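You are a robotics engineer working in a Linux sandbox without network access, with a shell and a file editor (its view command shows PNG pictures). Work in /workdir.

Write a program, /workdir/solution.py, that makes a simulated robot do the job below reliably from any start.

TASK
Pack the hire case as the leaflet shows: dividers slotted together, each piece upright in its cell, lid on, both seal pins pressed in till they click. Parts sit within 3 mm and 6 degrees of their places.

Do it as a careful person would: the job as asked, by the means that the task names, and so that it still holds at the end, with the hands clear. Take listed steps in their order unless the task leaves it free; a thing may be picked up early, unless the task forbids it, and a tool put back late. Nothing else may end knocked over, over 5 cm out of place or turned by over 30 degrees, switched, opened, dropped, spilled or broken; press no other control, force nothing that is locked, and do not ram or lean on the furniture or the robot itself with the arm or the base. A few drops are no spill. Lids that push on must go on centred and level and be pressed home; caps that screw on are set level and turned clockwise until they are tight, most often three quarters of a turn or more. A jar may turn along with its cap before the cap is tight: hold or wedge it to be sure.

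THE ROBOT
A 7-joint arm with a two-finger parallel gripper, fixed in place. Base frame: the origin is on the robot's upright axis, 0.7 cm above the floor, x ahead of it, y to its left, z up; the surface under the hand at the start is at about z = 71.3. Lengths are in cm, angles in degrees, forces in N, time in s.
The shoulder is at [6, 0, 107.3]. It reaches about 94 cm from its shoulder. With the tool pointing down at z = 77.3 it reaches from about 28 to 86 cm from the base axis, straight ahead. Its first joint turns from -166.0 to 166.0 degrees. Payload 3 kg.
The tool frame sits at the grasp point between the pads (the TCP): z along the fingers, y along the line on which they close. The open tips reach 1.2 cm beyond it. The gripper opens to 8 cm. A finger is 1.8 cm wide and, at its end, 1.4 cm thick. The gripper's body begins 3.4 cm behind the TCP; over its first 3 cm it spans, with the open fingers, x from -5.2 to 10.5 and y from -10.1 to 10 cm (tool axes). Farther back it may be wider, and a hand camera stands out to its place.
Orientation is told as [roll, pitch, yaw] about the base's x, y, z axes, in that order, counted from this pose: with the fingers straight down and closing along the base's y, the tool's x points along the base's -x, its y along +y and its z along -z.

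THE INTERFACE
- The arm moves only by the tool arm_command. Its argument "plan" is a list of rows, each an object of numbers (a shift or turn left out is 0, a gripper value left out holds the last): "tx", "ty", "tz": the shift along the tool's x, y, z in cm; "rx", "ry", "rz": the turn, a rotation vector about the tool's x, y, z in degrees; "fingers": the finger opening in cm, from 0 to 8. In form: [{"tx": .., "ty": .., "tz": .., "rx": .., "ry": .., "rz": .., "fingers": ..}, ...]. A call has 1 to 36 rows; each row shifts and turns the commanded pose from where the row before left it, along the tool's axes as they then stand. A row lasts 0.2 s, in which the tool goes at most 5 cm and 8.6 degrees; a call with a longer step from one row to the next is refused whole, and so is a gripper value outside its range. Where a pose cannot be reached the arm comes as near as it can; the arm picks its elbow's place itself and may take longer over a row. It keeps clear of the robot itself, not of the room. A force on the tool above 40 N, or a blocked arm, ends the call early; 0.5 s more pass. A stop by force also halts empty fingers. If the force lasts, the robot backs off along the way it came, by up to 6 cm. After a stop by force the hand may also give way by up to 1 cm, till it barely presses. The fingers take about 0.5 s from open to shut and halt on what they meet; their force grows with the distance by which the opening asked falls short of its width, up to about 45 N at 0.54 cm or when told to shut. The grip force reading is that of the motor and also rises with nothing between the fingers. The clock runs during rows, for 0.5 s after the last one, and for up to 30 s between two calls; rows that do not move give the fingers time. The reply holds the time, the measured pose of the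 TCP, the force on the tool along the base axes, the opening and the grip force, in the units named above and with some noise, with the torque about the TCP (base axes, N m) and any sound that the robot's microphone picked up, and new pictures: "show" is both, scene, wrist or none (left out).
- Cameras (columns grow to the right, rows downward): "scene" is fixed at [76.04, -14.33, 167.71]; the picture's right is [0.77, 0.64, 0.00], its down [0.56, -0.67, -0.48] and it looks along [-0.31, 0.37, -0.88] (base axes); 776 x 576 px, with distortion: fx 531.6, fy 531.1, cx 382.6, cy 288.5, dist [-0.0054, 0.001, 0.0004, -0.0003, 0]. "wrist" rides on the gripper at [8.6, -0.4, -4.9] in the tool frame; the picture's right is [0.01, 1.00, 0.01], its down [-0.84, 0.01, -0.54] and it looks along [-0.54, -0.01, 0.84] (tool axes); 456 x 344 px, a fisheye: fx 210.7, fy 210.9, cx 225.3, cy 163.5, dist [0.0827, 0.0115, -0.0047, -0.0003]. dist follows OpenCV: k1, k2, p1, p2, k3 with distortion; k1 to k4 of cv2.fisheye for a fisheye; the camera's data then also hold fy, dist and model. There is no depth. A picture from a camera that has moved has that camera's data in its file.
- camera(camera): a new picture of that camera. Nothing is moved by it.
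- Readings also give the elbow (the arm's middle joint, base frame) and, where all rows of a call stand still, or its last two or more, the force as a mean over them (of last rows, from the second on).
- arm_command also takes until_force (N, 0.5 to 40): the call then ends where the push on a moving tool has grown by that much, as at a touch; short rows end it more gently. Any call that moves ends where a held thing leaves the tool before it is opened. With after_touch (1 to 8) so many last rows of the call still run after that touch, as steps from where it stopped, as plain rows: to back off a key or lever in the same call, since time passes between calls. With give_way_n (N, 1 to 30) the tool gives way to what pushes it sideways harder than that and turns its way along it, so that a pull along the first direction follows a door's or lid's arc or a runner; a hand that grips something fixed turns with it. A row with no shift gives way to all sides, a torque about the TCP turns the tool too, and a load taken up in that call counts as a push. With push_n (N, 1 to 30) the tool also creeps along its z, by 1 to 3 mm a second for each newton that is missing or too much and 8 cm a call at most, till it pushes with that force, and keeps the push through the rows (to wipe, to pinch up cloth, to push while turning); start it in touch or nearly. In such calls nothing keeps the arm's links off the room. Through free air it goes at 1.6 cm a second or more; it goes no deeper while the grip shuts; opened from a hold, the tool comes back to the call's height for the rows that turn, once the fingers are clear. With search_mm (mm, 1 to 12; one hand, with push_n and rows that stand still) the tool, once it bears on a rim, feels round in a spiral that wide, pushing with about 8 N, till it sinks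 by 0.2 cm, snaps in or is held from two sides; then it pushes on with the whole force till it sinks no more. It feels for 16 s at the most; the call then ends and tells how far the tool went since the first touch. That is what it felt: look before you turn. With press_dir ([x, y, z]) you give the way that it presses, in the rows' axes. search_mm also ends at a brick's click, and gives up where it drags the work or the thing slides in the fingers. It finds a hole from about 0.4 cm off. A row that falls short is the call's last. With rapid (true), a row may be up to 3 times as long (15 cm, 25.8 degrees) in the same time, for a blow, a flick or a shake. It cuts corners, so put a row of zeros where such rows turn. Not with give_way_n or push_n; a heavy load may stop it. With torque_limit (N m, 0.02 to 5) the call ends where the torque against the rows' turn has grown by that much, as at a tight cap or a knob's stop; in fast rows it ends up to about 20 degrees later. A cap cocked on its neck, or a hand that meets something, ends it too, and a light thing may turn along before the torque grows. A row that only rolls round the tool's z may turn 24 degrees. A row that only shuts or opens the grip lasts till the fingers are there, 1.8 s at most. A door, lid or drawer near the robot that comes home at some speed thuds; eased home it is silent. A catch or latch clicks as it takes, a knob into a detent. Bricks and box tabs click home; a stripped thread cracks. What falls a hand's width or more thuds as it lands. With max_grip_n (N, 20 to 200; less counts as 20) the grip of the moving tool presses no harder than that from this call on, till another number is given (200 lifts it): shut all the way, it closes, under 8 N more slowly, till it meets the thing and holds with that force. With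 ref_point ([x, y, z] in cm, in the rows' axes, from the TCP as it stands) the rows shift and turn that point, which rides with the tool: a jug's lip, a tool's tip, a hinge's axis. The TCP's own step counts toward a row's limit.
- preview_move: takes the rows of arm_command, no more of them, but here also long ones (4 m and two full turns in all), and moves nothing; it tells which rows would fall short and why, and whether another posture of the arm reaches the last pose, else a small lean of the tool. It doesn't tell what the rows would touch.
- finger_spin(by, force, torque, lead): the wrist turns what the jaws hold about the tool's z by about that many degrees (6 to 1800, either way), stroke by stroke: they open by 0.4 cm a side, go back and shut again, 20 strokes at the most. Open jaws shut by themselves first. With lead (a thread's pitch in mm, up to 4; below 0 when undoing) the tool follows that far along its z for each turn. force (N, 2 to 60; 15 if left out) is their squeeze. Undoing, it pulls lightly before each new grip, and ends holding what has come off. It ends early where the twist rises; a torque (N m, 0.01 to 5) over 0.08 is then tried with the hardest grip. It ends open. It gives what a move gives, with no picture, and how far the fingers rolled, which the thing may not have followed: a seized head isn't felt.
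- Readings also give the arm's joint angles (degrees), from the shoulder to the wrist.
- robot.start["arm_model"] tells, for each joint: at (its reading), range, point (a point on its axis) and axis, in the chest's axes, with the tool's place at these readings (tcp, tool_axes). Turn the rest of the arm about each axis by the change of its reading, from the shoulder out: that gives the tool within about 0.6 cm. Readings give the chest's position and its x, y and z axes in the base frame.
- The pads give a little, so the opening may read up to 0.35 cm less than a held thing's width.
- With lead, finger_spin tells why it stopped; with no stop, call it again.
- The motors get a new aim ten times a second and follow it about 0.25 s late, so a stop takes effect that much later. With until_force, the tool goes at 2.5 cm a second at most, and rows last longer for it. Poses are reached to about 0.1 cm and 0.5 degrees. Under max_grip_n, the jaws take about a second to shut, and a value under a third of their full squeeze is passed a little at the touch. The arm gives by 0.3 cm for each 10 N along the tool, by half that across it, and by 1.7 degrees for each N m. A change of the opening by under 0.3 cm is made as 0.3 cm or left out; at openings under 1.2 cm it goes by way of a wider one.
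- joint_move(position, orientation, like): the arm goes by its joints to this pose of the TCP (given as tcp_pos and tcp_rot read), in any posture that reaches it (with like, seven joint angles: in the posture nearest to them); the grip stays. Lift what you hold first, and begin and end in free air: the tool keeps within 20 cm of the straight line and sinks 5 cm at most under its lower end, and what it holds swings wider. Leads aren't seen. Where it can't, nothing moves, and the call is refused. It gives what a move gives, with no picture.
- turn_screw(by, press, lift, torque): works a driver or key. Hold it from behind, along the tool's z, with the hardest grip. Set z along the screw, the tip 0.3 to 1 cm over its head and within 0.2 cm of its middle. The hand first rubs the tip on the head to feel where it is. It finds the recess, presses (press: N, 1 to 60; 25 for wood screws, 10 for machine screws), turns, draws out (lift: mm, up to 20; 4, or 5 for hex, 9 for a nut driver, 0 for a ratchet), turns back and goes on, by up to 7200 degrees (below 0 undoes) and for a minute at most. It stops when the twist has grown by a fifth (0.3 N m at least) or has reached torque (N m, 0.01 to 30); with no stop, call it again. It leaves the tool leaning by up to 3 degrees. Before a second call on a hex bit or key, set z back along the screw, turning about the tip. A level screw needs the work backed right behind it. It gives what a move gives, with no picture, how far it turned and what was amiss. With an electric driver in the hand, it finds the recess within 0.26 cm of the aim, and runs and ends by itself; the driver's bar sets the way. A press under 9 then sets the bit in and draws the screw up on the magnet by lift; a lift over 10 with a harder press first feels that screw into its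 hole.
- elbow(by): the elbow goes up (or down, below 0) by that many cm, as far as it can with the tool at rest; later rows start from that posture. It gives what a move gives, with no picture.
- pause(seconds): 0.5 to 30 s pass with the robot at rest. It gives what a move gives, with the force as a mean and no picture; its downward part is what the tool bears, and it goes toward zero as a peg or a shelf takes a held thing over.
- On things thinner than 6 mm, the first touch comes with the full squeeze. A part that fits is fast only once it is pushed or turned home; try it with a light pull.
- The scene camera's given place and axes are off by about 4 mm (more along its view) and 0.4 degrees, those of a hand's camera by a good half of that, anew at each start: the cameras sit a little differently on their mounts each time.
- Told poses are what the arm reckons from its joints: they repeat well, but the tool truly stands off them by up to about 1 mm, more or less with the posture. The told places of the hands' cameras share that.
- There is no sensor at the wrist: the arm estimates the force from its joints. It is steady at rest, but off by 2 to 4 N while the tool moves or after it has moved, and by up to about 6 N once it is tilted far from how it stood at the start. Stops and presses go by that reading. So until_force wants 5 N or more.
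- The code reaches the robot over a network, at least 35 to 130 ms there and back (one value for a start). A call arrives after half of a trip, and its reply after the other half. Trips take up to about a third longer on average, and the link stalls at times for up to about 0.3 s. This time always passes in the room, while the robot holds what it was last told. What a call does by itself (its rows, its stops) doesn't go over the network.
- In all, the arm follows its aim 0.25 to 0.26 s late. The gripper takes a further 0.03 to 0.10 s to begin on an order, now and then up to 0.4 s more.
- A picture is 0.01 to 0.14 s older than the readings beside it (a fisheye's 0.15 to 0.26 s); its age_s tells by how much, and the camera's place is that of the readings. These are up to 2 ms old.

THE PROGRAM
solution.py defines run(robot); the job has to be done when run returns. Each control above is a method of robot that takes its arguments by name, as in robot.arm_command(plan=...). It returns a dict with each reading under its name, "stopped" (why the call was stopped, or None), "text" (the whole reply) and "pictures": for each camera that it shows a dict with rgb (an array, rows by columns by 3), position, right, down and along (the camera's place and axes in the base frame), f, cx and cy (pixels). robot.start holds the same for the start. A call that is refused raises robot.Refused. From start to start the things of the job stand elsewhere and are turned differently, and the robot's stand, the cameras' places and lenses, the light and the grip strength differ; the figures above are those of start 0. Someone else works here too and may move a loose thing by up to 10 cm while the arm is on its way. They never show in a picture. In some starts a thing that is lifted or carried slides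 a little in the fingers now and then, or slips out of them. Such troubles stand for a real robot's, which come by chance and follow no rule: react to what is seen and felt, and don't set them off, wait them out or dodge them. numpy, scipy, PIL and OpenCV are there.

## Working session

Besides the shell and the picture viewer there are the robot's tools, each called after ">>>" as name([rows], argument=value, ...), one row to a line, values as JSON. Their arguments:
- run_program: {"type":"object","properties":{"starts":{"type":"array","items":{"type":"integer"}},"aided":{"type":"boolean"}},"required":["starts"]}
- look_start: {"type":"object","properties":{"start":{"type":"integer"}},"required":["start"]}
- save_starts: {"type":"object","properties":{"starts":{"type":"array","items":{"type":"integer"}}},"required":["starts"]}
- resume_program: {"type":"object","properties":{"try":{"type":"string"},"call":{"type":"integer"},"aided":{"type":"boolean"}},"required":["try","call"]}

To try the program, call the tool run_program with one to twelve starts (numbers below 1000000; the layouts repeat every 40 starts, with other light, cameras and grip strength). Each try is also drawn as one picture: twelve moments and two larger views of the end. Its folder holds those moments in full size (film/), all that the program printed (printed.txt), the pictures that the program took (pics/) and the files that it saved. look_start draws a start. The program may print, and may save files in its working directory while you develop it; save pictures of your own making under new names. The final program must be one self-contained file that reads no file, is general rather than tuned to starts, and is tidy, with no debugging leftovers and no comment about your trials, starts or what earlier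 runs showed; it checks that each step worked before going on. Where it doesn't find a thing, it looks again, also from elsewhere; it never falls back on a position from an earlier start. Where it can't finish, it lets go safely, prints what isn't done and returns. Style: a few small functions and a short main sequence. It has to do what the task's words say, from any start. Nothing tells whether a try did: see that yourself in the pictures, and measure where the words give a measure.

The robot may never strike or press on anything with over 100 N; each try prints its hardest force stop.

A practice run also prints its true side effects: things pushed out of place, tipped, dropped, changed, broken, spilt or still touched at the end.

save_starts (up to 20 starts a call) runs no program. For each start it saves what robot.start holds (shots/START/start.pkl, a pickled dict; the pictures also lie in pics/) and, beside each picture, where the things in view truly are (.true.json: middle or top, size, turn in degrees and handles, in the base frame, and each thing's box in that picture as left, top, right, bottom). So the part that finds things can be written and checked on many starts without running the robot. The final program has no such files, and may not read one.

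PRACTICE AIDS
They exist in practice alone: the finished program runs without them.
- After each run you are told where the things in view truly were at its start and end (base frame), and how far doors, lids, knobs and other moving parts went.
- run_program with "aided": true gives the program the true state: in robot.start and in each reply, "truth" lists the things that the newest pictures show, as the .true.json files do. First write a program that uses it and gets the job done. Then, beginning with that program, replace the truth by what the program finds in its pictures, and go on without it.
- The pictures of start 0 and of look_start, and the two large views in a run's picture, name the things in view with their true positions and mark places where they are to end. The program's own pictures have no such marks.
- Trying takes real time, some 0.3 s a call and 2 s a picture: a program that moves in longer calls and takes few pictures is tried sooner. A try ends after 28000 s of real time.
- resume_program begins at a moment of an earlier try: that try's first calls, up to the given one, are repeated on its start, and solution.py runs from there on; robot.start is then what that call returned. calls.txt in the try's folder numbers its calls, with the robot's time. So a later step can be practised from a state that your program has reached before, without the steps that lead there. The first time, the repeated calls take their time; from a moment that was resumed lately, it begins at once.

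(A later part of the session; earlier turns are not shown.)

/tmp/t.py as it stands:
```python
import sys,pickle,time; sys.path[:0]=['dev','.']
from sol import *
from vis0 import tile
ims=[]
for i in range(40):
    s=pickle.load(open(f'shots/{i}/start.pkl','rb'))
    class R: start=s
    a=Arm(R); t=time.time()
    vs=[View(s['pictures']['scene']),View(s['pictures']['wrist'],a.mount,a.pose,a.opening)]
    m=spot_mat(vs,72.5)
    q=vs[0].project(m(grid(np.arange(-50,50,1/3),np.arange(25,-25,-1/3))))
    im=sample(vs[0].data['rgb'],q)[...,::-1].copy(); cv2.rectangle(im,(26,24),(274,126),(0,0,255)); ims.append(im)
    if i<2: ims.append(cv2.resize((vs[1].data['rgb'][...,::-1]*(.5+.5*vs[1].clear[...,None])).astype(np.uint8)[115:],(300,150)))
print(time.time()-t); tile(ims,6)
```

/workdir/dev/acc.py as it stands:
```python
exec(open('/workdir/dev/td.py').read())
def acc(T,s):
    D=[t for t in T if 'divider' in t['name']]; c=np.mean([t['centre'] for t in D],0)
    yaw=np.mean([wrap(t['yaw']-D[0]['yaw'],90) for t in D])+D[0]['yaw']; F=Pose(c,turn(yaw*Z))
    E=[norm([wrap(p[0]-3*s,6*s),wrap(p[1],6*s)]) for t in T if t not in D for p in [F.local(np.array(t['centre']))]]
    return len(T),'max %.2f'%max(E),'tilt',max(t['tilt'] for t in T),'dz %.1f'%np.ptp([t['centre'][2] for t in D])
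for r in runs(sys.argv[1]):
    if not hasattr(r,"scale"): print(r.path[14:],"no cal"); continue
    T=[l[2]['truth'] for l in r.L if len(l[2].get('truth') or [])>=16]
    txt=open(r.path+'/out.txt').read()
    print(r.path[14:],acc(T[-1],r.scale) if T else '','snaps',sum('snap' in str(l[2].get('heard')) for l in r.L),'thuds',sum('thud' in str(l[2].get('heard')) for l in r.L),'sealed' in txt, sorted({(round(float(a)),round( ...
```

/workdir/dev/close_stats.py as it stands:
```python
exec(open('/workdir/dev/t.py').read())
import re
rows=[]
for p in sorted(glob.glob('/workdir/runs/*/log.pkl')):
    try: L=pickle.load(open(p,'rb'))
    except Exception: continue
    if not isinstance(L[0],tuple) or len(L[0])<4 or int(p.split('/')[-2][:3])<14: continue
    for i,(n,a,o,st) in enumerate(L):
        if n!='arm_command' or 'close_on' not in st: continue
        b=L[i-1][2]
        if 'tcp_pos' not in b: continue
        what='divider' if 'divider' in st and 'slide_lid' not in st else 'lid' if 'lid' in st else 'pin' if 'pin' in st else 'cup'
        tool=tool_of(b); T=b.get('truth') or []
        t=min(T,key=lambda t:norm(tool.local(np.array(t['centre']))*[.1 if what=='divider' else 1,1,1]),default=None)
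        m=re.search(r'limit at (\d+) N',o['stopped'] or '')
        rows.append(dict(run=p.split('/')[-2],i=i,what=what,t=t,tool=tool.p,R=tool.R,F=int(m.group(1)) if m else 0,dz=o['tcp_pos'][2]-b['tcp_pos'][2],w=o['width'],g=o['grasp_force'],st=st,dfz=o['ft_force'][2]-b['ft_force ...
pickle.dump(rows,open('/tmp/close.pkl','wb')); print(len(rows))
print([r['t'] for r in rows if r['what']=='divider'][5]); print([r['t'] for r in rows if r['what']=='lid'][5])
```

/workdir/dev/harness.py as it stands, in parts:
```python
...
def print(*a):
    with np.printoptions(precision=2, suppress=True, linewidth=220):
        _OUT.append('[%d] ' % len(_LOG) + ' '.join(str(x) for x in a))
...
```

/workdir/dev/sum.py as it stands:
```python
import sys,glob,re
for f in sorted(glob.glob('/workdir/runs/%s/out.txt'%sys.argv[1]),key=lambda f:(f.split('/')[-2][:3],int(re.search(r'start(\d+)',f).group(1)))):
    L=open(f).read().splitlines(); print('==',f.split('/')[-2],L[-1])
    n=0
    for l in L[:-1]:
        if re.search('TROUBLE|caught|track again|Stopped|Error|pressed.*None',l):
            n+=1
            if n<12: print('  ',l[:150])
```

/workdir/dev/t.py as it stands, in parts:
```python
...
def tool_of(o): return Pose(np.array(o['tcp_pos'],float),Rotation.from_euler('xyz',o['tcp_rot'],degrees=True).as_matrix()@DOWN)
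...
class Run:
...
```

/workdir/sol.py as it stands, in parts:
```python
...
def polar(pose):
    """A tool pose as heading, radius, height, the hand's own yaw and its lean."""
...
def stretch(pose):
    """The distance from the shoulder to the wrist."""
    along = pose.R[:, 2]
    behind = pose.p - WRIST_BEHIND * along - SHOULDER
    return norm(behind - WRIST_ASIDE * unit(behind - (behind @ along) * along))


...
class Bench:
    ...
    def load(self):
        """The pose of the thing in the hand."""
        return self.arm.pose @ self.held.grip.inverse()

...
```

>>> run_program(starts=[164,176,177,178,179,180,181,182], aided=true)

```text
start 164: the program ran to its end; ended at 1456 s after 573 calls; force stops 0; side effects: none; picture: runs/067_start164/film.png
truly, at the start (base frame, cm): long divider middle [16.2, 61.5, 74.4], turned 137.0 degrees; long divider middle [18.7, 63.7, 74.4], turned 136.0 degrees; short divider middle [11.7, 56.4, 74.4], turned 136.0 degrees; short divider middle [13.5, 58.2, 74.4], turned 136.0 degrees; short divider middle [15.4, 58.9, 74.4], turned 136.0 degrees; shot glass middle [57.9, 13.0, 75.4], turned 19.0 degrees; shot glass middle [62.8, 6.5, 74.9], turned 54.0 degrees; shot glass middle [68.1, 31.7, 75.4], turned -29.0 degrees; shot glass middle [54.9, 61.0, 74.9], turned 2.0 degrees; votive glass middle [45.6, 23.6, 75.3], turned 108.0 degrees; votive glass middle [58.4, 26.9, 75.3], turned 11.0 degrees; votive glass middle [80.1, 36.8, 75.1], turned -59.0 degrees; votive glass middle [77.3, 21.0, 74.8], turned -164.0 degrees; sauce pot middle [51.6, 18.7, 75.3], turned 84.0 degrees; sauce pot middle [43.1, 32.4, 75.3], turned -112.0 degrees; sauce pot middle [63.8, 38.1, 75.3], turned -45.0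 degrees
truly, at the end (base frame, cm): long divider middle [44.2, 47.2, 74.8], turned 136.0 degrees; long divider middle [48.3, 51.4, 74.8], turned 136.0 degrees; short divider middle [46.3, 49.4, 74.8], turned 46.0 degrees; short divider middle [42.1, 53.4, 74.8], turned 46.0 degrees; short divider middle [50.5, 45.3, 74.8], turned 46.0 degrees; shot glass middle [40.1, 47.0, 75.8], turned 35.0 degrees; shot glass middle [44.3, 42.9, 75.8], turned 100.0 degrees; shot glass middle [48.2, 55.7, 75.8], turned -13.0 degrees; shot glass middle [52.5, 51.5, 75.8], turned 2.0 degrees; votive glass middle [48.4, 47.3, 75.7], turned 114.0 degrees; votive glass middle [39.9, 55.4, 75.7], turned 23.0 degrees; votive glass middle [52.5, 43.2, 75.7], turned -60.0 degrees; votive glass middle [44.1, 51.3, 75.7], turned -134.0 degrees; sauce pot middle [48.5, 39.0, 75.6], turned 114.0 degrees; sauce pot middle [35.9, 51.2, 75.6], turned -112.0 degrees; sauce pot middle [56.6, 47.4, 75.6], turned -29.0 degrees
cpu 75 calls 574 pics 185

start 176: the program ran to its end; ended at 1337 s after 530 calls; force stops 0; side effects: none; picture: runs/067_start176/film.png
truly, at the start (base frame, cm): long divider middle [23.2, 48.5, 74.9], turned 131.0 degrees; long divider middle [25.3, 49.3, 74.9], turned 134.0 degrees; short divider middle [17.4, 41.9, 74.9], turned -48.0 degrees; short divider middle [19.4, 45.2, 74.9], turned 131.0 degrees; short divider middle [21.3, 46.8, 74.9], turned 131.0 degrees; shot glass middle [76.7, 1.9, 75.6], turned -175.0 degrees; shot glass middle [34.5, 18.4, 75.6], turned -178.0 degrees; shot glass middle [50.5, -0.4, 75.6], turned -40.0 degrees; shot glass middle [74.0, 18.3, 75.9], turned -83.0 degrees; votive glass middle [66.8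, -2.2, 75.8], turned 14.0 degrees; votive glass middle [52.8, 10.6, 75.8], turned 3.0 degrees; votive glass middle [65.0, 3.1, 75.8], turned 33.0 degrees; votive glass middle [65.5, 20.0, 75.8], turned -173.0 degrees; sauce pot middle [83.8, 5.6, 75.2], turned -111.0 degrees; sauce pot middle [58.3, -9.2, 75.2], turned -66.0 degrees; sauce pot middle [86.9, 13.1, 75.5], turned -48.0 degrees
truly, at the end (base frame, cm): long divider middle [48.9, 31.0, 75.2], turned 131.0 degrees; long divider middle [53.3, 34.8, 75.2], turned 131.0 degrees; short divider middle [51.1, 32.9, 75.2], turned -139.0 degrees; short divider middle [47.3, 37.3, 75.2], turned 41.0 degrees; short divider middle [54.9, 28.5, 75.2], turned 41.0 degrees; shot glass middle [44.8, 31.2, 76.3], turned -105.0 degrees; shot glass middle [48.5, 26.8, 76.3], turned -167.0 degrees; shot glass middle [57.3, 34.6, 76.3], turned 1.0 degrees; shot glass middle [53.6, 38.9, 76.3], turned -57.0 degrees; votive glass middle [53.0, 30.7, 76.2], turned 55.0 degrees; votive glass middle [45.4, 39.6, 76.2], turned 29.0 degrees; votive glass middle [49.2, 35.1, 76.2], turned 44.0 degrees; votive glass middle [56.8, 26.3, 76.2], turned 167.0 degrees; sauce pot middle [41.0, 35.8, 76.1], turned -71.0 degrees; sauce pot middle [61.3, 30.1, 76.1], turned -10.0 degrees; sauce pot middle [52.3, 22.4, 76.1], turned 82.0 degrees
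cpu 55 calls 531 pics 155

start 177: the program ran to its end; ended at 1522 s after 562 calls; force stops 0; side effects: none; picture: runs/067_start177/film.png
truly, at the start (base frame, cm): long divider middle [27.9, 56.6, 75.4], turned 132.0 degrees; long divider middle [29.9, 59.7, 75.4], turned -50.0 degrees; short divider middle [21.9, 52.8, 75.4], turned 131.0 degrees; short divider middle [23.9, 54.5, 75.4], turned 131.0 degrees; short divider middle [25.9, 56.3, 75.4], turned 131.0 degrees; shot glass middle [84.9, 21.3, 76.5], turned -55.0 degrees; shot glass middle [66.5, 11.5, 76.5], turned 28.0 degrees; shot glass middle [77.0, 41.3, 76.3], turned -70.0 degrees; shot glass middle [77.8, 34.7, 76.5], turned -56.0 degrees; votive glass middle [66.1, 21.9, 76.4], turned 31.0 degrees; votive glass middle [73.7, 19.3, 76.4], turned -27.0 degrees; votive glass middle [49.6, 20.8, 76.4], turned -30.0 degrees; votive glass middle [59.5, 17.9, 76.4], turned -145.0 degrees; sauce pot middle [68.1, -4.5, 76.0], turned -137.0 degrees; sauce pot middle [71.0, 2.8, 76.3], turned -58.0 degrees; sauce pot middle [76.7, 7.1, 76.3], turned 136.0 degrees
truly, at the end (base frame, cm): long divider middle [59.4, 44.1, 75.8], turned 131.0 degrees; long divider middle [54.8, 40.1, 75.8], turned -49.0 degrees; short divider middle [57.1, 42.1, 75.8], turned 41.0 degrees; short divider middle [53.2, 46.7, 75.8], turned 41.0 degrees; short divider middle [61.1, 37.5, 75.8], turned 41.0 degrees; shot glass middle [50.5, 40.4, 76.9], turned -28.0 degrees; shot glass middle [59.9, 48.4, 76.9], turned 54.0 degrees; shot glass middle [54.5, 35.6, 76.9], turned -60.0 degrees; shot glass middle [63.8, 43.8, 76.9], turned -45.0 degrees; votive glass middle [63.2, 35.1,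 76.8], turned 57.0 degrees; votive glass middle [59.1, 39.8, 76.8], turned 30.0 degrees; votive glass middle [55.2, 44.5, 76.8], turned -19.0 degrees; votive glass middle [51.2, 49.0, 76.8], turned -118.0 degrees; sauce pot middle [58.5, 31.0, 76.7], turned -24.0 degrees; sauce pot middle [55.8, 52.9, 76.7], turned -17.0 degrees; sauce pot middle [67.8, 39.1, 76.7], turned 177.0 degrees
cpu 57 calls 563 pics 200

start 178: the program ran to its end; ended at 1387 s after 548 calls; force stops 0; side effects: none; picture: runs/067_start178/film.png
truly, at the start (base frame, cm): long divider middle [42.3, 25.4, 74.1], turned 91.0 degrees; long divider middle [44.8, 25.5, 74.1], turned 91.0 degrees; short divider middle [34.6, 25.2, 74.1], turned -89.0 degrees; short divider middle [37.2, 25.3, 74.1], turned -95.0 degrees; short divider middle [39.6, 24.4, 74.1], turned 84.0 degrees; shot glass middle [41.9, -35.7, 75.2], turned 18.0 degrees; shot glass middle [57.1, -33.2, 75.2], turned 144.0 degrees; shot glass middle [69.8, -42.6, 74.9], turned 164.0 degrees; shot glass middle [39.9, -8.7, 75.2], turned 125.0 degrees; votive glass middle [57.5, -24.9, 75.1], turned 108.0 degrees; votive glass middle [32.8, -9.3, 74.9], turned 177.0 degrees; votive glass middle [35.1, -46.6, 74.5], turned -160.0 degrees; votive glass middle [69.4, -35.3, 74.8], turned 32.0 degrees; sauce pot middle [33.4, -24.9, 74.8], turned 46.0 degrees; sauce pot middle [45.5, -24.6, 75.0], turned 47.0 degrees; sauce pot middle [37.9, 8.5, 75.0], turned 85.0 degrees
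truly, at the end (base frame, cm): long divider middle [57.5, -4.1, 74.5], turned 92.0 degrees; long divider middle [51.7, -4.3, 74.5], turned 92.0 degrees; short divider middle [54.6, -4.2, 74.5], turned -178.0 degrees; short divider middle [54.4, 1.6, 74.5], turned -178.0 degrees; short divider middle [54.8, -10.1, 74.5], turned 2.0 degrees; shot glass middle [60.4, -1.3, 75.5], turned 64.0 degrees; shot glass middle [48.6, -1.5, 75.5], turned -155.0 degrees; shot glass middle [48.8, -7.4, 75.5], turned -164.0 degrees; shot glass middle [60.5, -7.1, 75.5], turned 141.0 degrees; votive glass middle [54.5, -1.3, 75.5], turned 125.0 degrees; votive glass middle [54.8, -13.0, 75.5], turned -121.0 degrees; votive glass middle [54.3, 4.6, 75.5], turned -99.0 degrees; votive glass middle [54.7, -7.2, 75.5], turned 32.0 degrees; sauce pot middle [49.0, -13.3, 75.4], turned 91.0 degrees; sauce pot middle [60.2, 4.7, 75.4], turned 78.0 degrees; sauce pot middle [48.5, 4.4, 75.4], turned 70.0 degrees
cpu 65 calls 549 pics 167

start 179: the program ran to its end; ended at 1412 s after 558 calls; force stops 0; side effects: none; picture: runs/067_start179/film.png
truly, at the start (base frame, cm): long divider middle [14.1, 45.0, 73.8], turned 140.0 degrees; long divider middle [15.8, 47.0, 73.8], turned 140.0 degrees; short divider middle [10.9, 37.3, 73.8], turned 140.0 degrees; short divider middle [10.0, 41.5, 73.8], turned 140.0 degrees; short divider middle [12.4, 42.9, 73.8], turned 140.0 degrees; shot glass middle [26.9, 24.2, 74.9], turned 70.0 degrees; shot glass middle [72.7, 30.7, 74.7], turned -57.0 degrees; shot glass middle [47.5, 14.1, 74.9], turned -163.0 degrees; shot glass middle [62.3, 21.1, 74.9], turned 172.0 degrees; votive glass middle [76.5, 4.9,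 74.6], turned 41.0 degrees; votive glass middle [39.7, 12.8, 74.8], turned -68.0 degrees; votive glass middle [65.8, 2.3, 74.8], turned -104.0 degrees; votive glass middle [60.0, 10.4, 74.8], turned -42.0 degrees; sauce pot middle [60.2, -3.5, 74.7], turned -152.0 degrees; sauce pot middle [72.8, 18.3, 74.7], turned -142.0 degrees; sauce pot middle [78.6, 12.4, 74.7], turned -68.0 degrees
truly, at the end (base frame, cm): long divider middle [47.7, 36.6, 74.2], turned 140.0 degrees; long divider middle [43.7, 31.9, 74.2], turned 140.0 degrees; short divider middle [45.7, 34.2, 74.2], turned 50.0 degrees; short divider middle [50.4, 30.3, 74.2], turned 50.0 degrees; short divider middle [41.0, 38.2, 74.2], turned 50.0 degrees; shot glass middle [44.2, 27.5, 75.3], turned 73.0 degrees; shot glass middle [52.1, 36.9, 75.3], turned -38.0 degrees; shot glass middle [47.2, 40.9, 75.3], turned -134.0 degrees; shot glass middle [39.5, 31.4, 75.3], turned -152.0 degrees; votive glass middle [52.8, 28.2, 75.2], turned -180.0 degrees; votive glass middle [48.0, 32.2, 75.2], turned -32.0 degrees; votive glass middle [38.6, 40.1, 75.2], turned -54.0 degrees; votive glass middle [43.3, 36.1, 75.2], turned -7.0 degrees; sauce pot middle [42.6, 44.8, 75.1], turned -103.0 degrees; sauce pot middle [56.8, 33.1, 75.1], turned -122.0 degrees; sauce pot middle [34.7, 35.4, 75.1], turned -33.0 degrees
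cpu 55 calls 559 pics 169

start 180: the program ran to its end; ended at 1365 s after 552 calls; force stops 0; side effects: none; picture: runs/067_start180/film.png
truly, at the start (base frame, cm): long divider middle [19.5, 50.1, 73.9], turned 132.0 degrees; long divider middle [21.4, 51.8, 73.9], turned 132.0 degrees; short divider middle [13.8, 45.1, 73.9], turned 132.0 degrees; short divider middle [15.7, 46.7, 73.9], turned 132.0 degrees; short divider middle [19.6, 47.1, 73.9], turned 134.0 degrees; shot glass middle [68.0, 34.7, 74.4], turned 17.0 degrees; shot glass middle [42.8, 6.9, 74.7], turned 15.0 degrees; shot glass middle [75.5, 3.3, 74.4], turned 99.0 degrees; shot glass middle [65.9, -5.4, 74.4], turned 35.0 degrees; votive glass middle [37.1, 14.2, 74.6], turned 169.0 degrees; votive glass middle [78.5, 22.8, 74.6], turned -161.0 degrees; votive glass middle [62.7, 11.7, 74.9], turned -172.0 degrees; votive glass middle [60.1, -10.1, 74.3], turned 40.0 degrees; sauce pot middle [82.8, 13.1, 74.6], turned 52.0 degrees; sauce pot middle [53.7, -4.6, 74.5], turned 20.0 degrees; sauce pot middle [42.2, 17.9, 74.8], turned -93.0 degrees
truly, at the end (base frame, cm): long divider middle [45.8, 33.5, 74.3], turned 132.0 degrees; long divider middle [50.1, 37.4, 74.3], turned 132.0 degrees; short divider middle [44.1, 39.8, 74.3], turned 42.0 degrees; short divider middle [51.9, 31.1, 74.3], turned 42.0 degrees; short divider middle [48.0, 35.4, 74.3], turned 42.0 degrees; shot glass middle [50.4, 41.6, 75.4], turned 27.0 degrees; shot glass middle [45.5, 29.4, 75.4], turned 42.0 degrees; shot glass middle [54.3, 37.1, 75.4], turned 150.0 degrees; shot glass middle [41.6, 33.7, 75.4], turned 76.0 degrees; votive glass middle [53.8, 28.7, 75.3],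 turned -179.0 degrees; votive glass middle [42.0, 42.0, 75.3], turned -134.0 degrees; votive glass middle [46.1, 37.6, 75.3], turned -145.0 degrees; votive glass middle [49.9, 33.2, 75.3], turned 97.0 degrees; sauce pot middle [49.5, 24.9, 75.2], turned 124.0 degrees; sauce pot middle [37.6, 38.1, 75.2], turned 63.0 degrees; sauce pot middle [46.6, 45.9, 75.2], turned -81.0 degrees
cpu 52 calls 553 pics 162

start 181: the program ran to its end; ended at 1668 s after 626 calls; force stops 0; side effects: none; picture: runs/067_start181/film.png
truly, at the start (base frame, cm): long divider middle [32.5, 52.1, 75.0], turned 130.0 degrees; long divider middle [34.5, 53.8, 75.0], turned 130.0 degrees; short divider middle [28.3, 46.2, 75.0], turned 130.0 degrees; short divider middle [28.5, 48.7, 75.0], turned 130.0 degrees; short divider middle [30.5, 50.4, 75.0], turned 130.0 degrees; shot glass middle [79.9, 32.8, 76.1], turned -46.0 degrees; shot glass middle [69.7, -4.4, 76.1], turned -164.0 degrees; shot glass middle [58.6, 10.1, 76.1], turned -124.0 degrees; shot glass middle [69.1, 15.9, 76.1], turned 109.0 degrees; votive glass middle [89.0, 22.1, 76.0], turned -17.0 degrees; votive glass middle [51.4, 21.7, 76.0], turned -32.0 degrees; votive glass middle [79.9, 18.1, 76.0], turned -109.0 degrees; votive glass middle [49.8, 17.3, 76.0], turned -142.0 degrees; sauce pot middle [82.3, 23.9, 75.9], turned -125.0 degrees; sauce pot middle [76.2, 3.9, 75.9], turned -149.0 degrees; sauce pot middle [87.9, 9.2, 75.9], turned 44.0 degrees
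truly, at the end (base frame, cm): long divider middle [63.5, 38.3, 75.4], turned 130.0 degrees; long divider middle [58.9, 34.4, 75.4], turned 130.0 degrees; short divider middle [65.2, 31.7, 75.4], turned 40.0 degrees; short divider middle [57.3, 41.0, 75.4], turned 40.0 degrees; short divider middle [61.2, 36.3, 75.4], turned 40.0 degrees; shot glass middle [58.5, 30.1, 76.5], turned -6.0 degrees; shot glass middle [54.6, 34.7, 76.5], turned -79.0 degrees; shot glass middle [67.8, 37.9, 76.5], turned -98.0 degrees; shot glass middle [63.9, 42.5, 76.5], turned 134.0 degrees; votive glass middle [67.1, 29.4, 76.4], turned -53.0 degrees; votive glass middle [59.3, 38.6, 76.4], turned -22.0 degrees; votive glass middle [55.4, 43.2, 76.4], turned -83.0 degrees; votive glass middle [63.1, 33.9, 76.4], turned -117.0 degrees; sauce pot middle [50.7, 39.4, 76.3], turned -101.0 degrees; sauce pot middle [71.7, 33.2, 76.3], turned -108.0 degrees; sauce pot middle [62.5, 25.4, 76.3], turned 84.0 degrees
cpu 63 calls 627 pics 209

start 182: the program ran to its end; ended at 1497 s after 592 calls; force stops 0; side effects: none; picture: runs/067_start182/film.png
truly, at the start (base frame, cm): long divider middle [30.4, 50.3, 74.5], turned 132.0 degrees; long divider middle [32.3, 52.1, 74.5], turned 132.0 degrees; short divider middle [24.7, 45.2, 74.5], turned 132.0 degrees; short divider middle [26.6, 46.9, 74.5], turned 132.0 degrees; short divider middle [28.5, 48.6, 74.5], turned -47.0 degrees; shot glass middle [43.0, 22.9, 75.5], turned -49.0 degrees; shot glass middle [53.7, 8.2, 75.2], turned -155.0 degrees; shot glass middle [91.0, 13.2, 75.5], turned 50.0 degrees; shot glass middle [64.9, 8.3, 75.5], turned 101.0 degrees; votive glass middle [66.9, -1.5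, 75.4], turned 105.0 degrees; votive glass middle [54.1, 19.7, 75.4], turned -8.0 degrees; votive glass middle [93.3, 20.3, 75.1], turned -91.0 degrees; votive glass middle [74.1, 3.5, 75.4], turned 61.0 degrees; sauce pot middle [77.6, 14.9, 75.3], turned 113.0 degrees; sauce pot middle [84.8, 29.1, 74.8], turned -16.0 degrees; sauce pot middle [82.8, 17.7, 75.3], turned 17.0 degrees
truly, at the end (base frame, cm): long divider middle [61.1, 38.0, 74.9], turned 133.0 degrees; long divider middle [56.8, 34.0, 74.9], turned 133.0 degrees; short divider middle [59.0, 36.0, 74.9], turned 43.0 degrees; short divider middle [55.0, 40.3, 74.9], turned 43.0 degrees; short divider middle [63.0, 31.8, 74.9], turned -137.0 degrees; shot glass middle [56.7, 29.7, 75.9], turned -35.0 degrees; shot glass middle [61.3, 42.0, 75.9], turned -126.0 degrees; shot glass middle [65.3, 37.8, 75.9], turned 136.0 degrees; shot glass middle [52.7, 34.1, 75.9], turned 128.0 degrees; votive glass middle [52.9, 42.3, 75.8], turned 147.0 degrees; votive glass middle [61.0, 33.8, 75.8], turned 20.0 degrees; votive glass middle [65.0, 29.5, 75.8], turned -163.0 degrees; votive glass middle [57.0, 38.1, 75.8], turned 104.0 degrees; sauce pot middle [57.2, 46.4, 75.7], turned 141.0 degrees; sauce pot middle [60.7, 25.5, 75.7], turned 42.0 degrees; sauce pot middle [69.3, 33.5, 75.7], turned 65.0 degrees
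cpu 66 calls 593 pics 195
```

```bash
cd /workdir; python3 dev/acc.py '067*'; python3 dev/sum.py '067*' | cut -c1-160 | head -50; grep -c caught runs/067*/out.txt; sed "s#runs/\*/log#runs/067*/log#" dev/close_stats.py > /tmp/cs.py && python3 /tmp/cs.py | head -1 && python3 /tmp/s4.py
```

```text
067_start164 (16, 'max 0.21', 'tilt', 0, 'dz 0.0') snaps 2 thuds 0 True [(5, 19), (11, -24)]
067_start176 (16, 'max 0.16', 'tilt', 0, 'dz 0.0') snaps 2 thuds 0 True [(-10, -14), (12, -14)]
067_start177 (16, 'max 0.18', 'tilt', 0, 'dz 0.0') snaps 2 thuds 0 True [(-5, -21)]
067_start178 (16, 'max 0.22', 'tilt', 0, 'dz 0.0') snaps 1 thuds 0 False [(-8, 14), (-2, -12)]
067_start179 (16, 'max 0.15', 'tilt', 0, 'dz 0.0') snaps 2 thuds 0 True [(6, 16), (23, -22)]
067_start180 (16, 'max 0.21', 'tilt', 1, 'dz 0.0') snaps 2 thuds 0 True [(21, -10), (23, -14)]
067_start181 (16, 'max 0.17', 'tilt', 1, 'dz 0.0') snaps 2 thuds 0 True [(-11, -18)]
067_start182 (16, 'max 0.18', 'tilt', 0, 'dz 0.0') snaps 2 thuds 0 True [(-15, -19), (16, -14)]
== 067_start164 cpu 75 calls 574 pics 185
   [435]   track again [ 0.01 -0.02  0.  ] 0.0 0.8
== 067_start176 cpu 55 calls 531 pics 155
   [409]   track again [ 0.46 -0.33  0.  ] -0.3 0.87
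== 067_start177 cpu 57 calls 563 pics 200
== 067_start178 cpu 65 calls 549 pics 167
   [530] TROUBLE a pose is out of reach
   [532] TROUBLE stopped in row 1: the arm was blocked (arm near the robot's body); the commanded pose is now the measured one
   [533] TROUBLE stopped in row 1: the arm was blocked (arm near the robot's body); the commanded pose is now the measured one
   [534] TROUBLE stopped in row 1: the arm was blocked (arm near the robot's body); the commanded pose is now the measured one
   [535] TROUBLE stopped in row 1: the arm was blocked (arm near the robot's body); the commanded pose is now the measured one
   [536] TROUBLE stopped in row 1: the arm was blocked (arm near the robot's body); the commanded pose is now the measured one
   [537] TROUBLE stopped in row 1: the arm was blocked (arm near the robot's body); the commanded pose is now the measured one
   [538] TROUBLE stopped in row 1: the arm was blocked (arm near the robot's body); the commanded pose is now the measured one
   [539] TROUBLE stopped in row 1: the arm was blocked (arm near the robot's body); the commanded pose is now the measured one
   [540] TROUBLE stopped in row 1: the arm was blocked (arm near the robot's body); the commanded pose is now the measured one
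   [541] TROUBLE stopped in row 1: the arm was blocked (arm near the robot's body); the commanded pose is now the measured one
== 067_start179 cpu 55 calls 559 pics 169
   [438]   track again [-0.05 -0.05  0.  ] -0.11 0.8
   [468]   track again [ 0.04 -0.01  0.  ] -0.06 0.8
== 067_start180 cpu 52 calls 553 pics 162
== 067_start181 cpu 63 calls 627 pics 209
== 067_start182 cpu 66 calls 593 pics 195
   [282] TROUBLE stopped in row 6: the held thing left the tool; the commanded pose is now the measured one
   [411] TROUBLE the fingers missed
runs/067_start164/out.txt:0
runs/067_start176/out.txt:0
runs/067_start177/out.txt:0
runs/067_start178/out.txt:0
runs/067_start179/out.txt:0
runs/067_start180/out.txt:0
runs/067_start181/out.txt:0
runs/067_start182/out.txt:0
212
dividers
  edge -0.10..0.20 n= 31 stops []  sink p5/50/95 [0.05 0.07 0.08]  dz>.04: 0 max 0.03
  edge 0.20..0.40 n=  9 stops []  sink p5/50/95 [0.06 0.09 0.09]  dz>.04: 0 max 0.02
    067_start181 0.3 0 0.24 0.01
    067_start182 0.32 0 0.21 0.01
    067_start182 0.3 0 0.21 0.01
cups
  edge -1.00..0.00 n=  1 stops []  sink p5/50/95 [0.24 0.24 0.24]  dz>.04: 0 max 0.00
  edge 0.00..0.20 n= 64 stops []  sink p5/50/95 [0.06 0.17 0.41]  dz>.04: 0 max 0.03
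  edge 0.20..0.30 n= 27 stops []  sink p5/50/95 [0.06 0.14 0.36]  dz>.04: 0 max 0.03
  edge 0.30..0.40 n=  6 stops []  sink p5/50/95 [0.06 0.12 0.34]  dz>.04: 0 max 0.03
  edge 0.60..0.70 n=  1 stops []  sink p5/50/95 [0.08 0.08 0.08]  dz>.04: 0 max 0.01
  edge 0.70..0.80 n=  2 stops []  sink p5/50/95 [0.11 0.12 0.12]  dz>.04: 0 max 0.02
lid 8 []
pin 31 []
cup 133 []
[0 0 0 0 0 0 0 0 0 0 0 0 0 0 2 3] [0.0007 0.0035 0.015  0.0855 0.1051]
```

```bash
cd /workdir; grep -n "" runs/067_start178/out.txt | sed -n '/\[4[6-9][0-9]\]/,$p' | cut -c1-170 | head -32; cat > /tmp/w1.py <<'E'
exec(open('/workdir/dev/td.py').read())
r=Run('067_start178')
for i in list(range(512,536))+[546,547,548]:
    n,a,o,st=r.L[i]
    if 'tcp_pos' in o: print(i,n[:5],len(a.get('plan',[])),st[-48:],polar(tool_of(o)).round(),round(stretch(tool_of(o))),np.round(o['joint angles']),(o['stopped'] or '')[:30])
    else: print(i,n,o['text'][:150])
print(r.L[529][2]['text'][-500:]); print(r.L[530][2]['text'][-300:]);print(r.L[531][2]['text'][-300:])
E
python3 /tmp/w1.py
```

```text
97:[469]   down [-0.01 -0.07 -0.1 ] [ 0.    0.19 -0.03] 1.32
98:[473]   lid on [ 0.01  0.07 -0.08] [-0.6   0.03  0.09] 0.88
99:[475]   lid at [ 0.03  0.06 -0.07] 0.06 0.86
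100:[478]   unwound [-15.0, -22.6, 12.3, 141.5, 5.4, 60.8, -4.5]
101:[480] pin [ 12.87 -15.24   0.98] -152 90 1.0
102:[482] pin [ -1.91 -12.12   0.98] 170 90 0.98
103:[484]   grasp [ 0.55 -0.   -0.37] [-28.  38.  74.  58.   7.  -4.] 3.8 1.6 3.9 relook [0.   0.02 0.06] 1.0
104:[489]   aside [ 28.26 -15.01   0.98] [-44.  47.  74. -44.  -6.  -6.]
105:[494]   down [-0.01 -0.03  0.  ] [ 0.42 -0.    0.  ] 3.71
106:[500] pin [ 28.15 -14.99   0.98] 91 90 1.0
107:[502]   grasp [0.6 0.  1.1] [-43.  48.  74.  45. -35.  35.] 2.0 3.0 0 relook [ 0.   -0.06 -0.06] 1.0
108:[511]   down [ 0.02 -0.01  0.03] [ 0.08 -0.1   0.31] 1.95
109:[514]   seen [ 0.2 -0.   1.2] 1.0
110:[518]   pressed [-0.    0.   -0.08] snap
111:[521]   lid at [ 0.    0.02 -0.14] 0.28 0.8
112:[525]   unwound [-15.2, -22.7, 12.5, 141.7, 5.5, 60.6, -4.7]
113:[526] pin [ -1.91 -12.12   0.98] 170 90 0.97
114:[528]   grasp [ 0.63  0.22 -0.23] [ -5.  37.  74.  11.   4. -20.] 3.9 1.6 5.0 relook [ 0.    0.1  -0.02] 1.0
115:[530] TROUBLE a pose is out of reach
116:[532] TROUBLE stopped in row 1: the arm was blocked (arm near the robot's body); the commanded pose is now the measured one
117:[533] TROUBLE stopped in row 1: the arm was blocked (arm near the robot's body); the commanded pose is now the measured one
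118:[534] TROUBLE stopped in row 1: the arm was blocked (arm near the robot's body); the commanded pose is now the measured one
119:[535] TROUBLE stopped in row 1: the arm was blocked (arm near the robot's body); the commanded pose is now the measured one
120:[536] TROUBLE stopped in row 1: the arm was blocked (arm near the robot's body); the commanded pose is now the measured one
121:[537] TROUBLE stopped in row 1: the arm was blocked (arm near the robot's body); the commanded pose is now the measured one
122:[538] TROUBLE stopped in row 1: the arm was blocked (arm near the robot's body); the commanded pose is now the measured one
123:[539] TROUBLE stopped in row 1: the arm was blocked (arm near the robot's body); the commanded pose is now the measured one
124:[540] TROUBLE stopped in row 1: the arm was blocked (arm near the robot's body); the commanded pose is now the measured one
125:[541] TROUBLE stopped in row 1: the arm was blocked (arm near the robot's body); the commanded pose is now the measured one
126:[542] TROUBLE stopped in row 1: the arm was blocked (arm near the robot's body); the commanded pose is now the measured one
127:[543] TROUBLE stopped in row 1: the arm was blocked (arm near the robot's body); the commanded pose is now the measured one
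128:[544] TROUBLE stopped in row 1: the arm was blocked (arm near the robot's body); the commanded pose is now the measured one
512 arm_c 5 /persist/bring_pin/release/shift/follow/_command [ 13.  49.  81. -86. -40.  -3.] 42 [ 88.  50. -60. 136.   8.  28. 100.] 
513 arm_c 14 /look_along/look_at/look_from/go/follow/_command [  9.  49.  85. -77.   3.   1.] 41 [ 56.  20. -44. 136.  32.  34.  53.] 
514 arm_c 24 _case/persist/pin_is_in/press/go/follow/_command [12. 49. 84. 80.  0. -0.] 40 [ 37.  16. -24. 139.  15.  27. -90.] 
515 arm_c 3 rsist/pin_is_in/press/lower/feel/follow/_command [12. 49. 83. 80.  0. -0.] 40 [ 36.  19. -22. 138.  17.  25. -92.] 
516 arm_c 7 rsist/pin_is_in/press/lower/feel/follow/_command [12. 49. 81. 80.  0. -0.] 41 [ 34.  22. -20. 138.  19.  23. -94.] 
517 arm_c 22 ersist/pin_is_in/press/sink/feel/follow/_command [12. 49. 79. 80.  0.  0.] 41 [ 32.  25. -17. 137.  21.  21. -95.] stopped in row 22: the force o
518 arm_c 6 se/persist/pin_is_in/press/shift/follow/_command [12. 49. 83. 80.  0. -0.] 41 [ 35.  18. -21. 138.  16.  25. -91.] 
519 arm_c 9 n/track_lid/look_at/look_from/go/follow/_command [  1.  49.  92.  84. -24.   2.] 42 [ 43.   9. -36. 135. -26.  46. -59.] 
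520 arm_c 20 n/track_lid/look_at/look_from/go/follow/_command [-5. 53. 96.  0.  0. 24.] 55 [ 34.  25. -43. 107.  15.  79. -12.] 
521 arm_c 9 s/pin_hints/look_at/look_from/go/follow/_command [ 5. 36. 91. -0.  0. 24.] 37 [ 46.  -2. -41. 145.  -1.  60.   1.] 
522 arm_c 11 examine_pin/look_at/look_from/go/follow/_command [ -5.  39.  83. -18.   4.  13.] 36 [ 41.  12. -45. 148.  21.  39.   1.] 
523 arm_c 12 ine_pin/look_at/look_from/unwind/follow/_command [ -2.  42. 107.   0.   0.   0.] 39 [ 40. -29. -38. 141. -19.  63.  16.] 
524 joint 0 ine_pin/look_at/look_from/unwind/unwind/_command [ -2.  42. 107.   0.   0.  -0.] 39 [-15. -23.  12. 142.   6.  61.  -5.] 
525 arm_c 20 examine_pin/look_at/look_from/go/follow/_command [  2.  36.  83.  94. -14.  -1.] 27 [-10.   1.  11. 161. -41.  22. -56.] 
526 preview_move every row is in reach
527 arm_c 22 n/take_pin/pick_pin/look_from/go/follow/_command [ -5.  37.  82.  12.   4. -20.] 23 [ 126.  -15. -130.  170.   20.  -21.  -34.] 
528 arm_c 13 n/pick_pin/take/reach/lower/feel/follow/_command [ -5.  37.  76.  11.   4. -20.] 26 [ 143.  -31. -149.  164.   18.  -33.  -34.] 
529 arm_c 7 n/pick_pin/take/reach/lower/feel/follow/_command [ -5.  37.  74.  11.   4. -19.] 27 [ 157.  -32. -164.  163.    5.  -33.  -22.] 
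530 arm_c 6 seal_case/persist/let_go/go/follow/_command [ -5.  37.  85.  10.   4. -19.] 23 [ 105.   -2. -120.  170.  -28.  -11.    8.] 
531 arm_c 11 al_case/persist/let_go/go/unwind/follow/_command [ -5.  37.  85.  10.   4. -19.] 23 [ 105.   -2. -120.  170.  -28.  -11.    8.] stopped in row 1: the arm was 
532 arm_c 1 seal_case/persist/let_go/go/follow/_command [ -5.  37.  85.  10.   4. -19.] 23 [ 104.   -2. -120.  170.  -28.  -11.    8.] stopped in row 1: the arm was 
533 arm_c 1 seal_case/persist/let_go/go/follow/_command [ -5.  37.  85.  10.   4. -19.] 23 [ 104.   -2. -120.  170.  -28.  -11.    8.] stopped in row 1: the arm was 
534 arm_c 1 seal_case/persist/let_go/go/follow/_command [ -5.  37.  85.  10.   4. -19.] 23 [ 104.   -2. -120.  170.  -28.  -11.    8.] stopped in row 1: the arm was 
535 arm_c 1 seal_case/persist/let_go/go/follow/_command [ -5.  37.  85.  10.   4. -19.] 23 [ 104.   -2. -120.  170.  -29.  -11.    8.] stopped in row 1: the arm was 
546 arm_c 1 withdraw/let_go/go/follow/_command [ -5.  37.  85.  10.   4. -19.] 23 [ 103.   -2. -118.  170.  -29.  -11.    8.] stopped in row 1: the arm was 
547 arm_c 1 withdraw/let_go/go/follow/_command [ -5.  37.  85.  10.   4. -19.] 23 [ 103.   -2. -118.  170.  -29.  -11.    8.] stopped in row 1: the arm was 
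548 arm_c 1 withdraw/let_go/go/follow/_command [ -5.  37.  85.  10.   4. -19.] 23 [ 103.   -2. -118.  170.  -29.  -11.    8.] stopped in row 1: the arm was 
ot: [0.0, -19.5, 5.8]
ft_force: [0.5, 0.0, 0.8]
wrist_torque: [0.07, -0.08, 0.27]
width: 5.5
grasp_force: 0.2
joint angles: [156.6, -32.1, -163.9, 163.2, 5.3, -33.2, -21.9]
elbow: [28.49, -7.19, 129.9]
out of reach, approached as far as the arm can: row 7 (row 7: joint 3, 6 at its end (1 is at the shoulder); short by 0.5 cm and 1.0 degrees)
joints allow a turn about the tool's z of: [140.0, -180.0]
chest position: [0.02, 0.0, 107.3]
chest axes: [[1.0, 0.0, 0.0], [0.0, 1.0, 0.0], [0.0, 0.0, 1.0]]
ut of reach, approached as far as the arm can: row 6 (row 6: the arm can't take that pose from this posture; short by 1.9 cm and 0.0 degrees)
joints allow a turn about the tool's z of: [290.0, -20.0]
chest position: [0.02, -0.01, 107.3]
chest axes: [[1.0, 0.0, 0.0], [0.0, 1.0, 0.0], [0.0, 0.0, 1.0]]
3, -3.31, 138.69]
joints allow a turn about the tool's z of: [210.0, -30.0]
chest position: [0.02, 0.0, 107.3]
chest axes: [[1.0, 0.0, 0.0], [0.0, 1.0, 0.0], [0.0, 0.0, 1.0]]
stops so far: 1
stopped in row 1: the arm was blocked (arm near the robot's body); the commanded pose is now the measured one
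```

```bash
cd /workdir; cat > /tmp/w2.py <<'E'
exec(open('/workdir/dev/t.py').read())
rows=[]
for p in sorted(glob.glob('/workdir/runs/0[456]*/log.pkl')):
    L=pickle.load(open(p,'rb')); prev=None
    for i,(n,a,o,st) in enumerate(L):
        if 'tcp_pos' not in o: continue
        if prev is not None and n=='arm_command':
            T=tool_of(o); rows.append((p.split('/')[-2],i,stretch(T),polar(T),np.array(o['joint angles']),np.array(prev['joint angles']),st,'out of reach' in o['text'],stretch(tool_of(prev))))
        prev=o
pickle.dump(rows,open('/tmp/joints.pkl','wb'))
for a in list(range(20,32))+[35]:
    S=[r for r in rows if a<=r[2]<a+1 and r[8]>r[2]+1]
    if S: print(a,len(S),'j4',np.percentile([r[4][3] for r in S],[5,50,95]).round(),'|j3|',np.percentile([abs(r[4][2]) for r in S],[50,90,100]).round(),'j6',np.percentile([r[4][5] for r in S],[0,10,50]).round(),'short',sum(r[7] for r in S))
from collections import Counter
print(Counter('/'.join(r[6].split('/')[-7:-2]) for r in rows if r[2]<25.5 and r[8]>r[2]+1).most_common(12))
print('grasps',sorted((round(r[2],1),r[0]) for r in rows if 'close_on' in r[6])[:25])
E
python3 /tmp/w2.py
```

```text
21 20 j4 [154. 173. 174.] |j3| [16. 39. 40.] j6 [-0.  3. 21.] short 0
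22 66 j4 [167. 169. 172.] |j3| [ 27.  50. 120.] j6 [-11.  18.  23.] short 1
23 206 j4 [167. 169. 170.] |j3| [ 17.  34. 130.] j6 [-21.  15.  33.] short 0
24 127 j4 [164. 167. 168.] |j3| [17. 33. 84.] j6 [-10.  18.  25.] short 0
25 129 j4 [157. 165. 167.] |j3| [ 15.  34. 105.] j6 [-1. 12. 25.] short 0
26 160 j4 [162. 163. 165.] |j3| [ 15.  37. 100.] j6 [ 0. 19. 22.] short 0
27 73 j4 [143. 161. 163.] |j3| [ 14.  38. 128.] j6 [-33.   1.  19.] short 4
28 79 j4 [153. 159. 162.] |j3| [18. 59. 99.] j6 [ 1. 14. 21.] short 0
29 51 j4 [149. 159. 160.] |j3| [ 13.  64. 115.] j6 [-9.  5. 22.] short 0
30 142 j4 [154. 157. 158.] |j3| [17. 55. 98.] j6 [-5.  8. 33.] short 0
31 81 j4 [147. 155. 156.] |j3| [22. 48. 91.] j6 [-6. 11. 22.] short 0
35 227 j4 [140. 148. 149.] |j3| [20. 53. 87.] j6 [-33.  19.  26.] short 0
[('collect_cups/examine_cup/look_at/look_from/go', 221), ('survey_pins/examine_pin/look_at/look_from/go', 173), ('bring_cup/take_cup/pick_cup/look_from/go', 50), ('bring_pin/take_pin/pick_pin/look_from/go', 21), ('bring_pin/take_pin/put_aside/lift/feel', 11), ('<genexpr>/cup_in_cell/look_at/look_from/go', 9), ('persist/bring_divider/take_divider/shove_divider/go', 2), ('pack_cups/take_cup/pick_cup/look_from/go', 2), ('study_table/secure_pins/pick_pin/look_from/go', 1), ('persist/bring_divider/take_divider/pinch_divider/go', 1), ('bring_cup/take_cup/put_aside/let_go/go', 1), ('persist/bring_cup/take_cup/lift/feel', 1)]
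grasps [(np.float64(21.5), '046_start80'), (np.float64(21.7), '041_start98'), (np.float64(22.0), '042_start104'), (np.float64(22.1), '045_start120'), (np.float64(22.1), '045_start80'), (np.float64(22.2), '046_start80'), (np.float64(23.2), '047_start119'), (np.float64(23.5), '062_start160'), (np.float64(23.5), '066_start166'), (np.float64(23.6), '041_start86'), (np.float64(23.6), '067_start176'), (np.float64(23.8), '041_start96'), (np.float64(24.2), '067_start180'), (np.float64(24.5), '042_start100'), (np.float64(24.5), '042_start106'), (np.float64(24.6), '041_start95'), (np.float64(24.8), '042_start106'), (np.float64(24.9), '066_start175'), (np.float64(25.0), '067_start179'), (np.float64(25.2), '041_start86'), (np.float64(25.2), '045_start82'), (np.float64(25.2), '046_start82'), (np.float64(25.2), '064_start162'), (np.float64(25.2), '065_start162'), (np.float64(25.3), '051_start122')]
```

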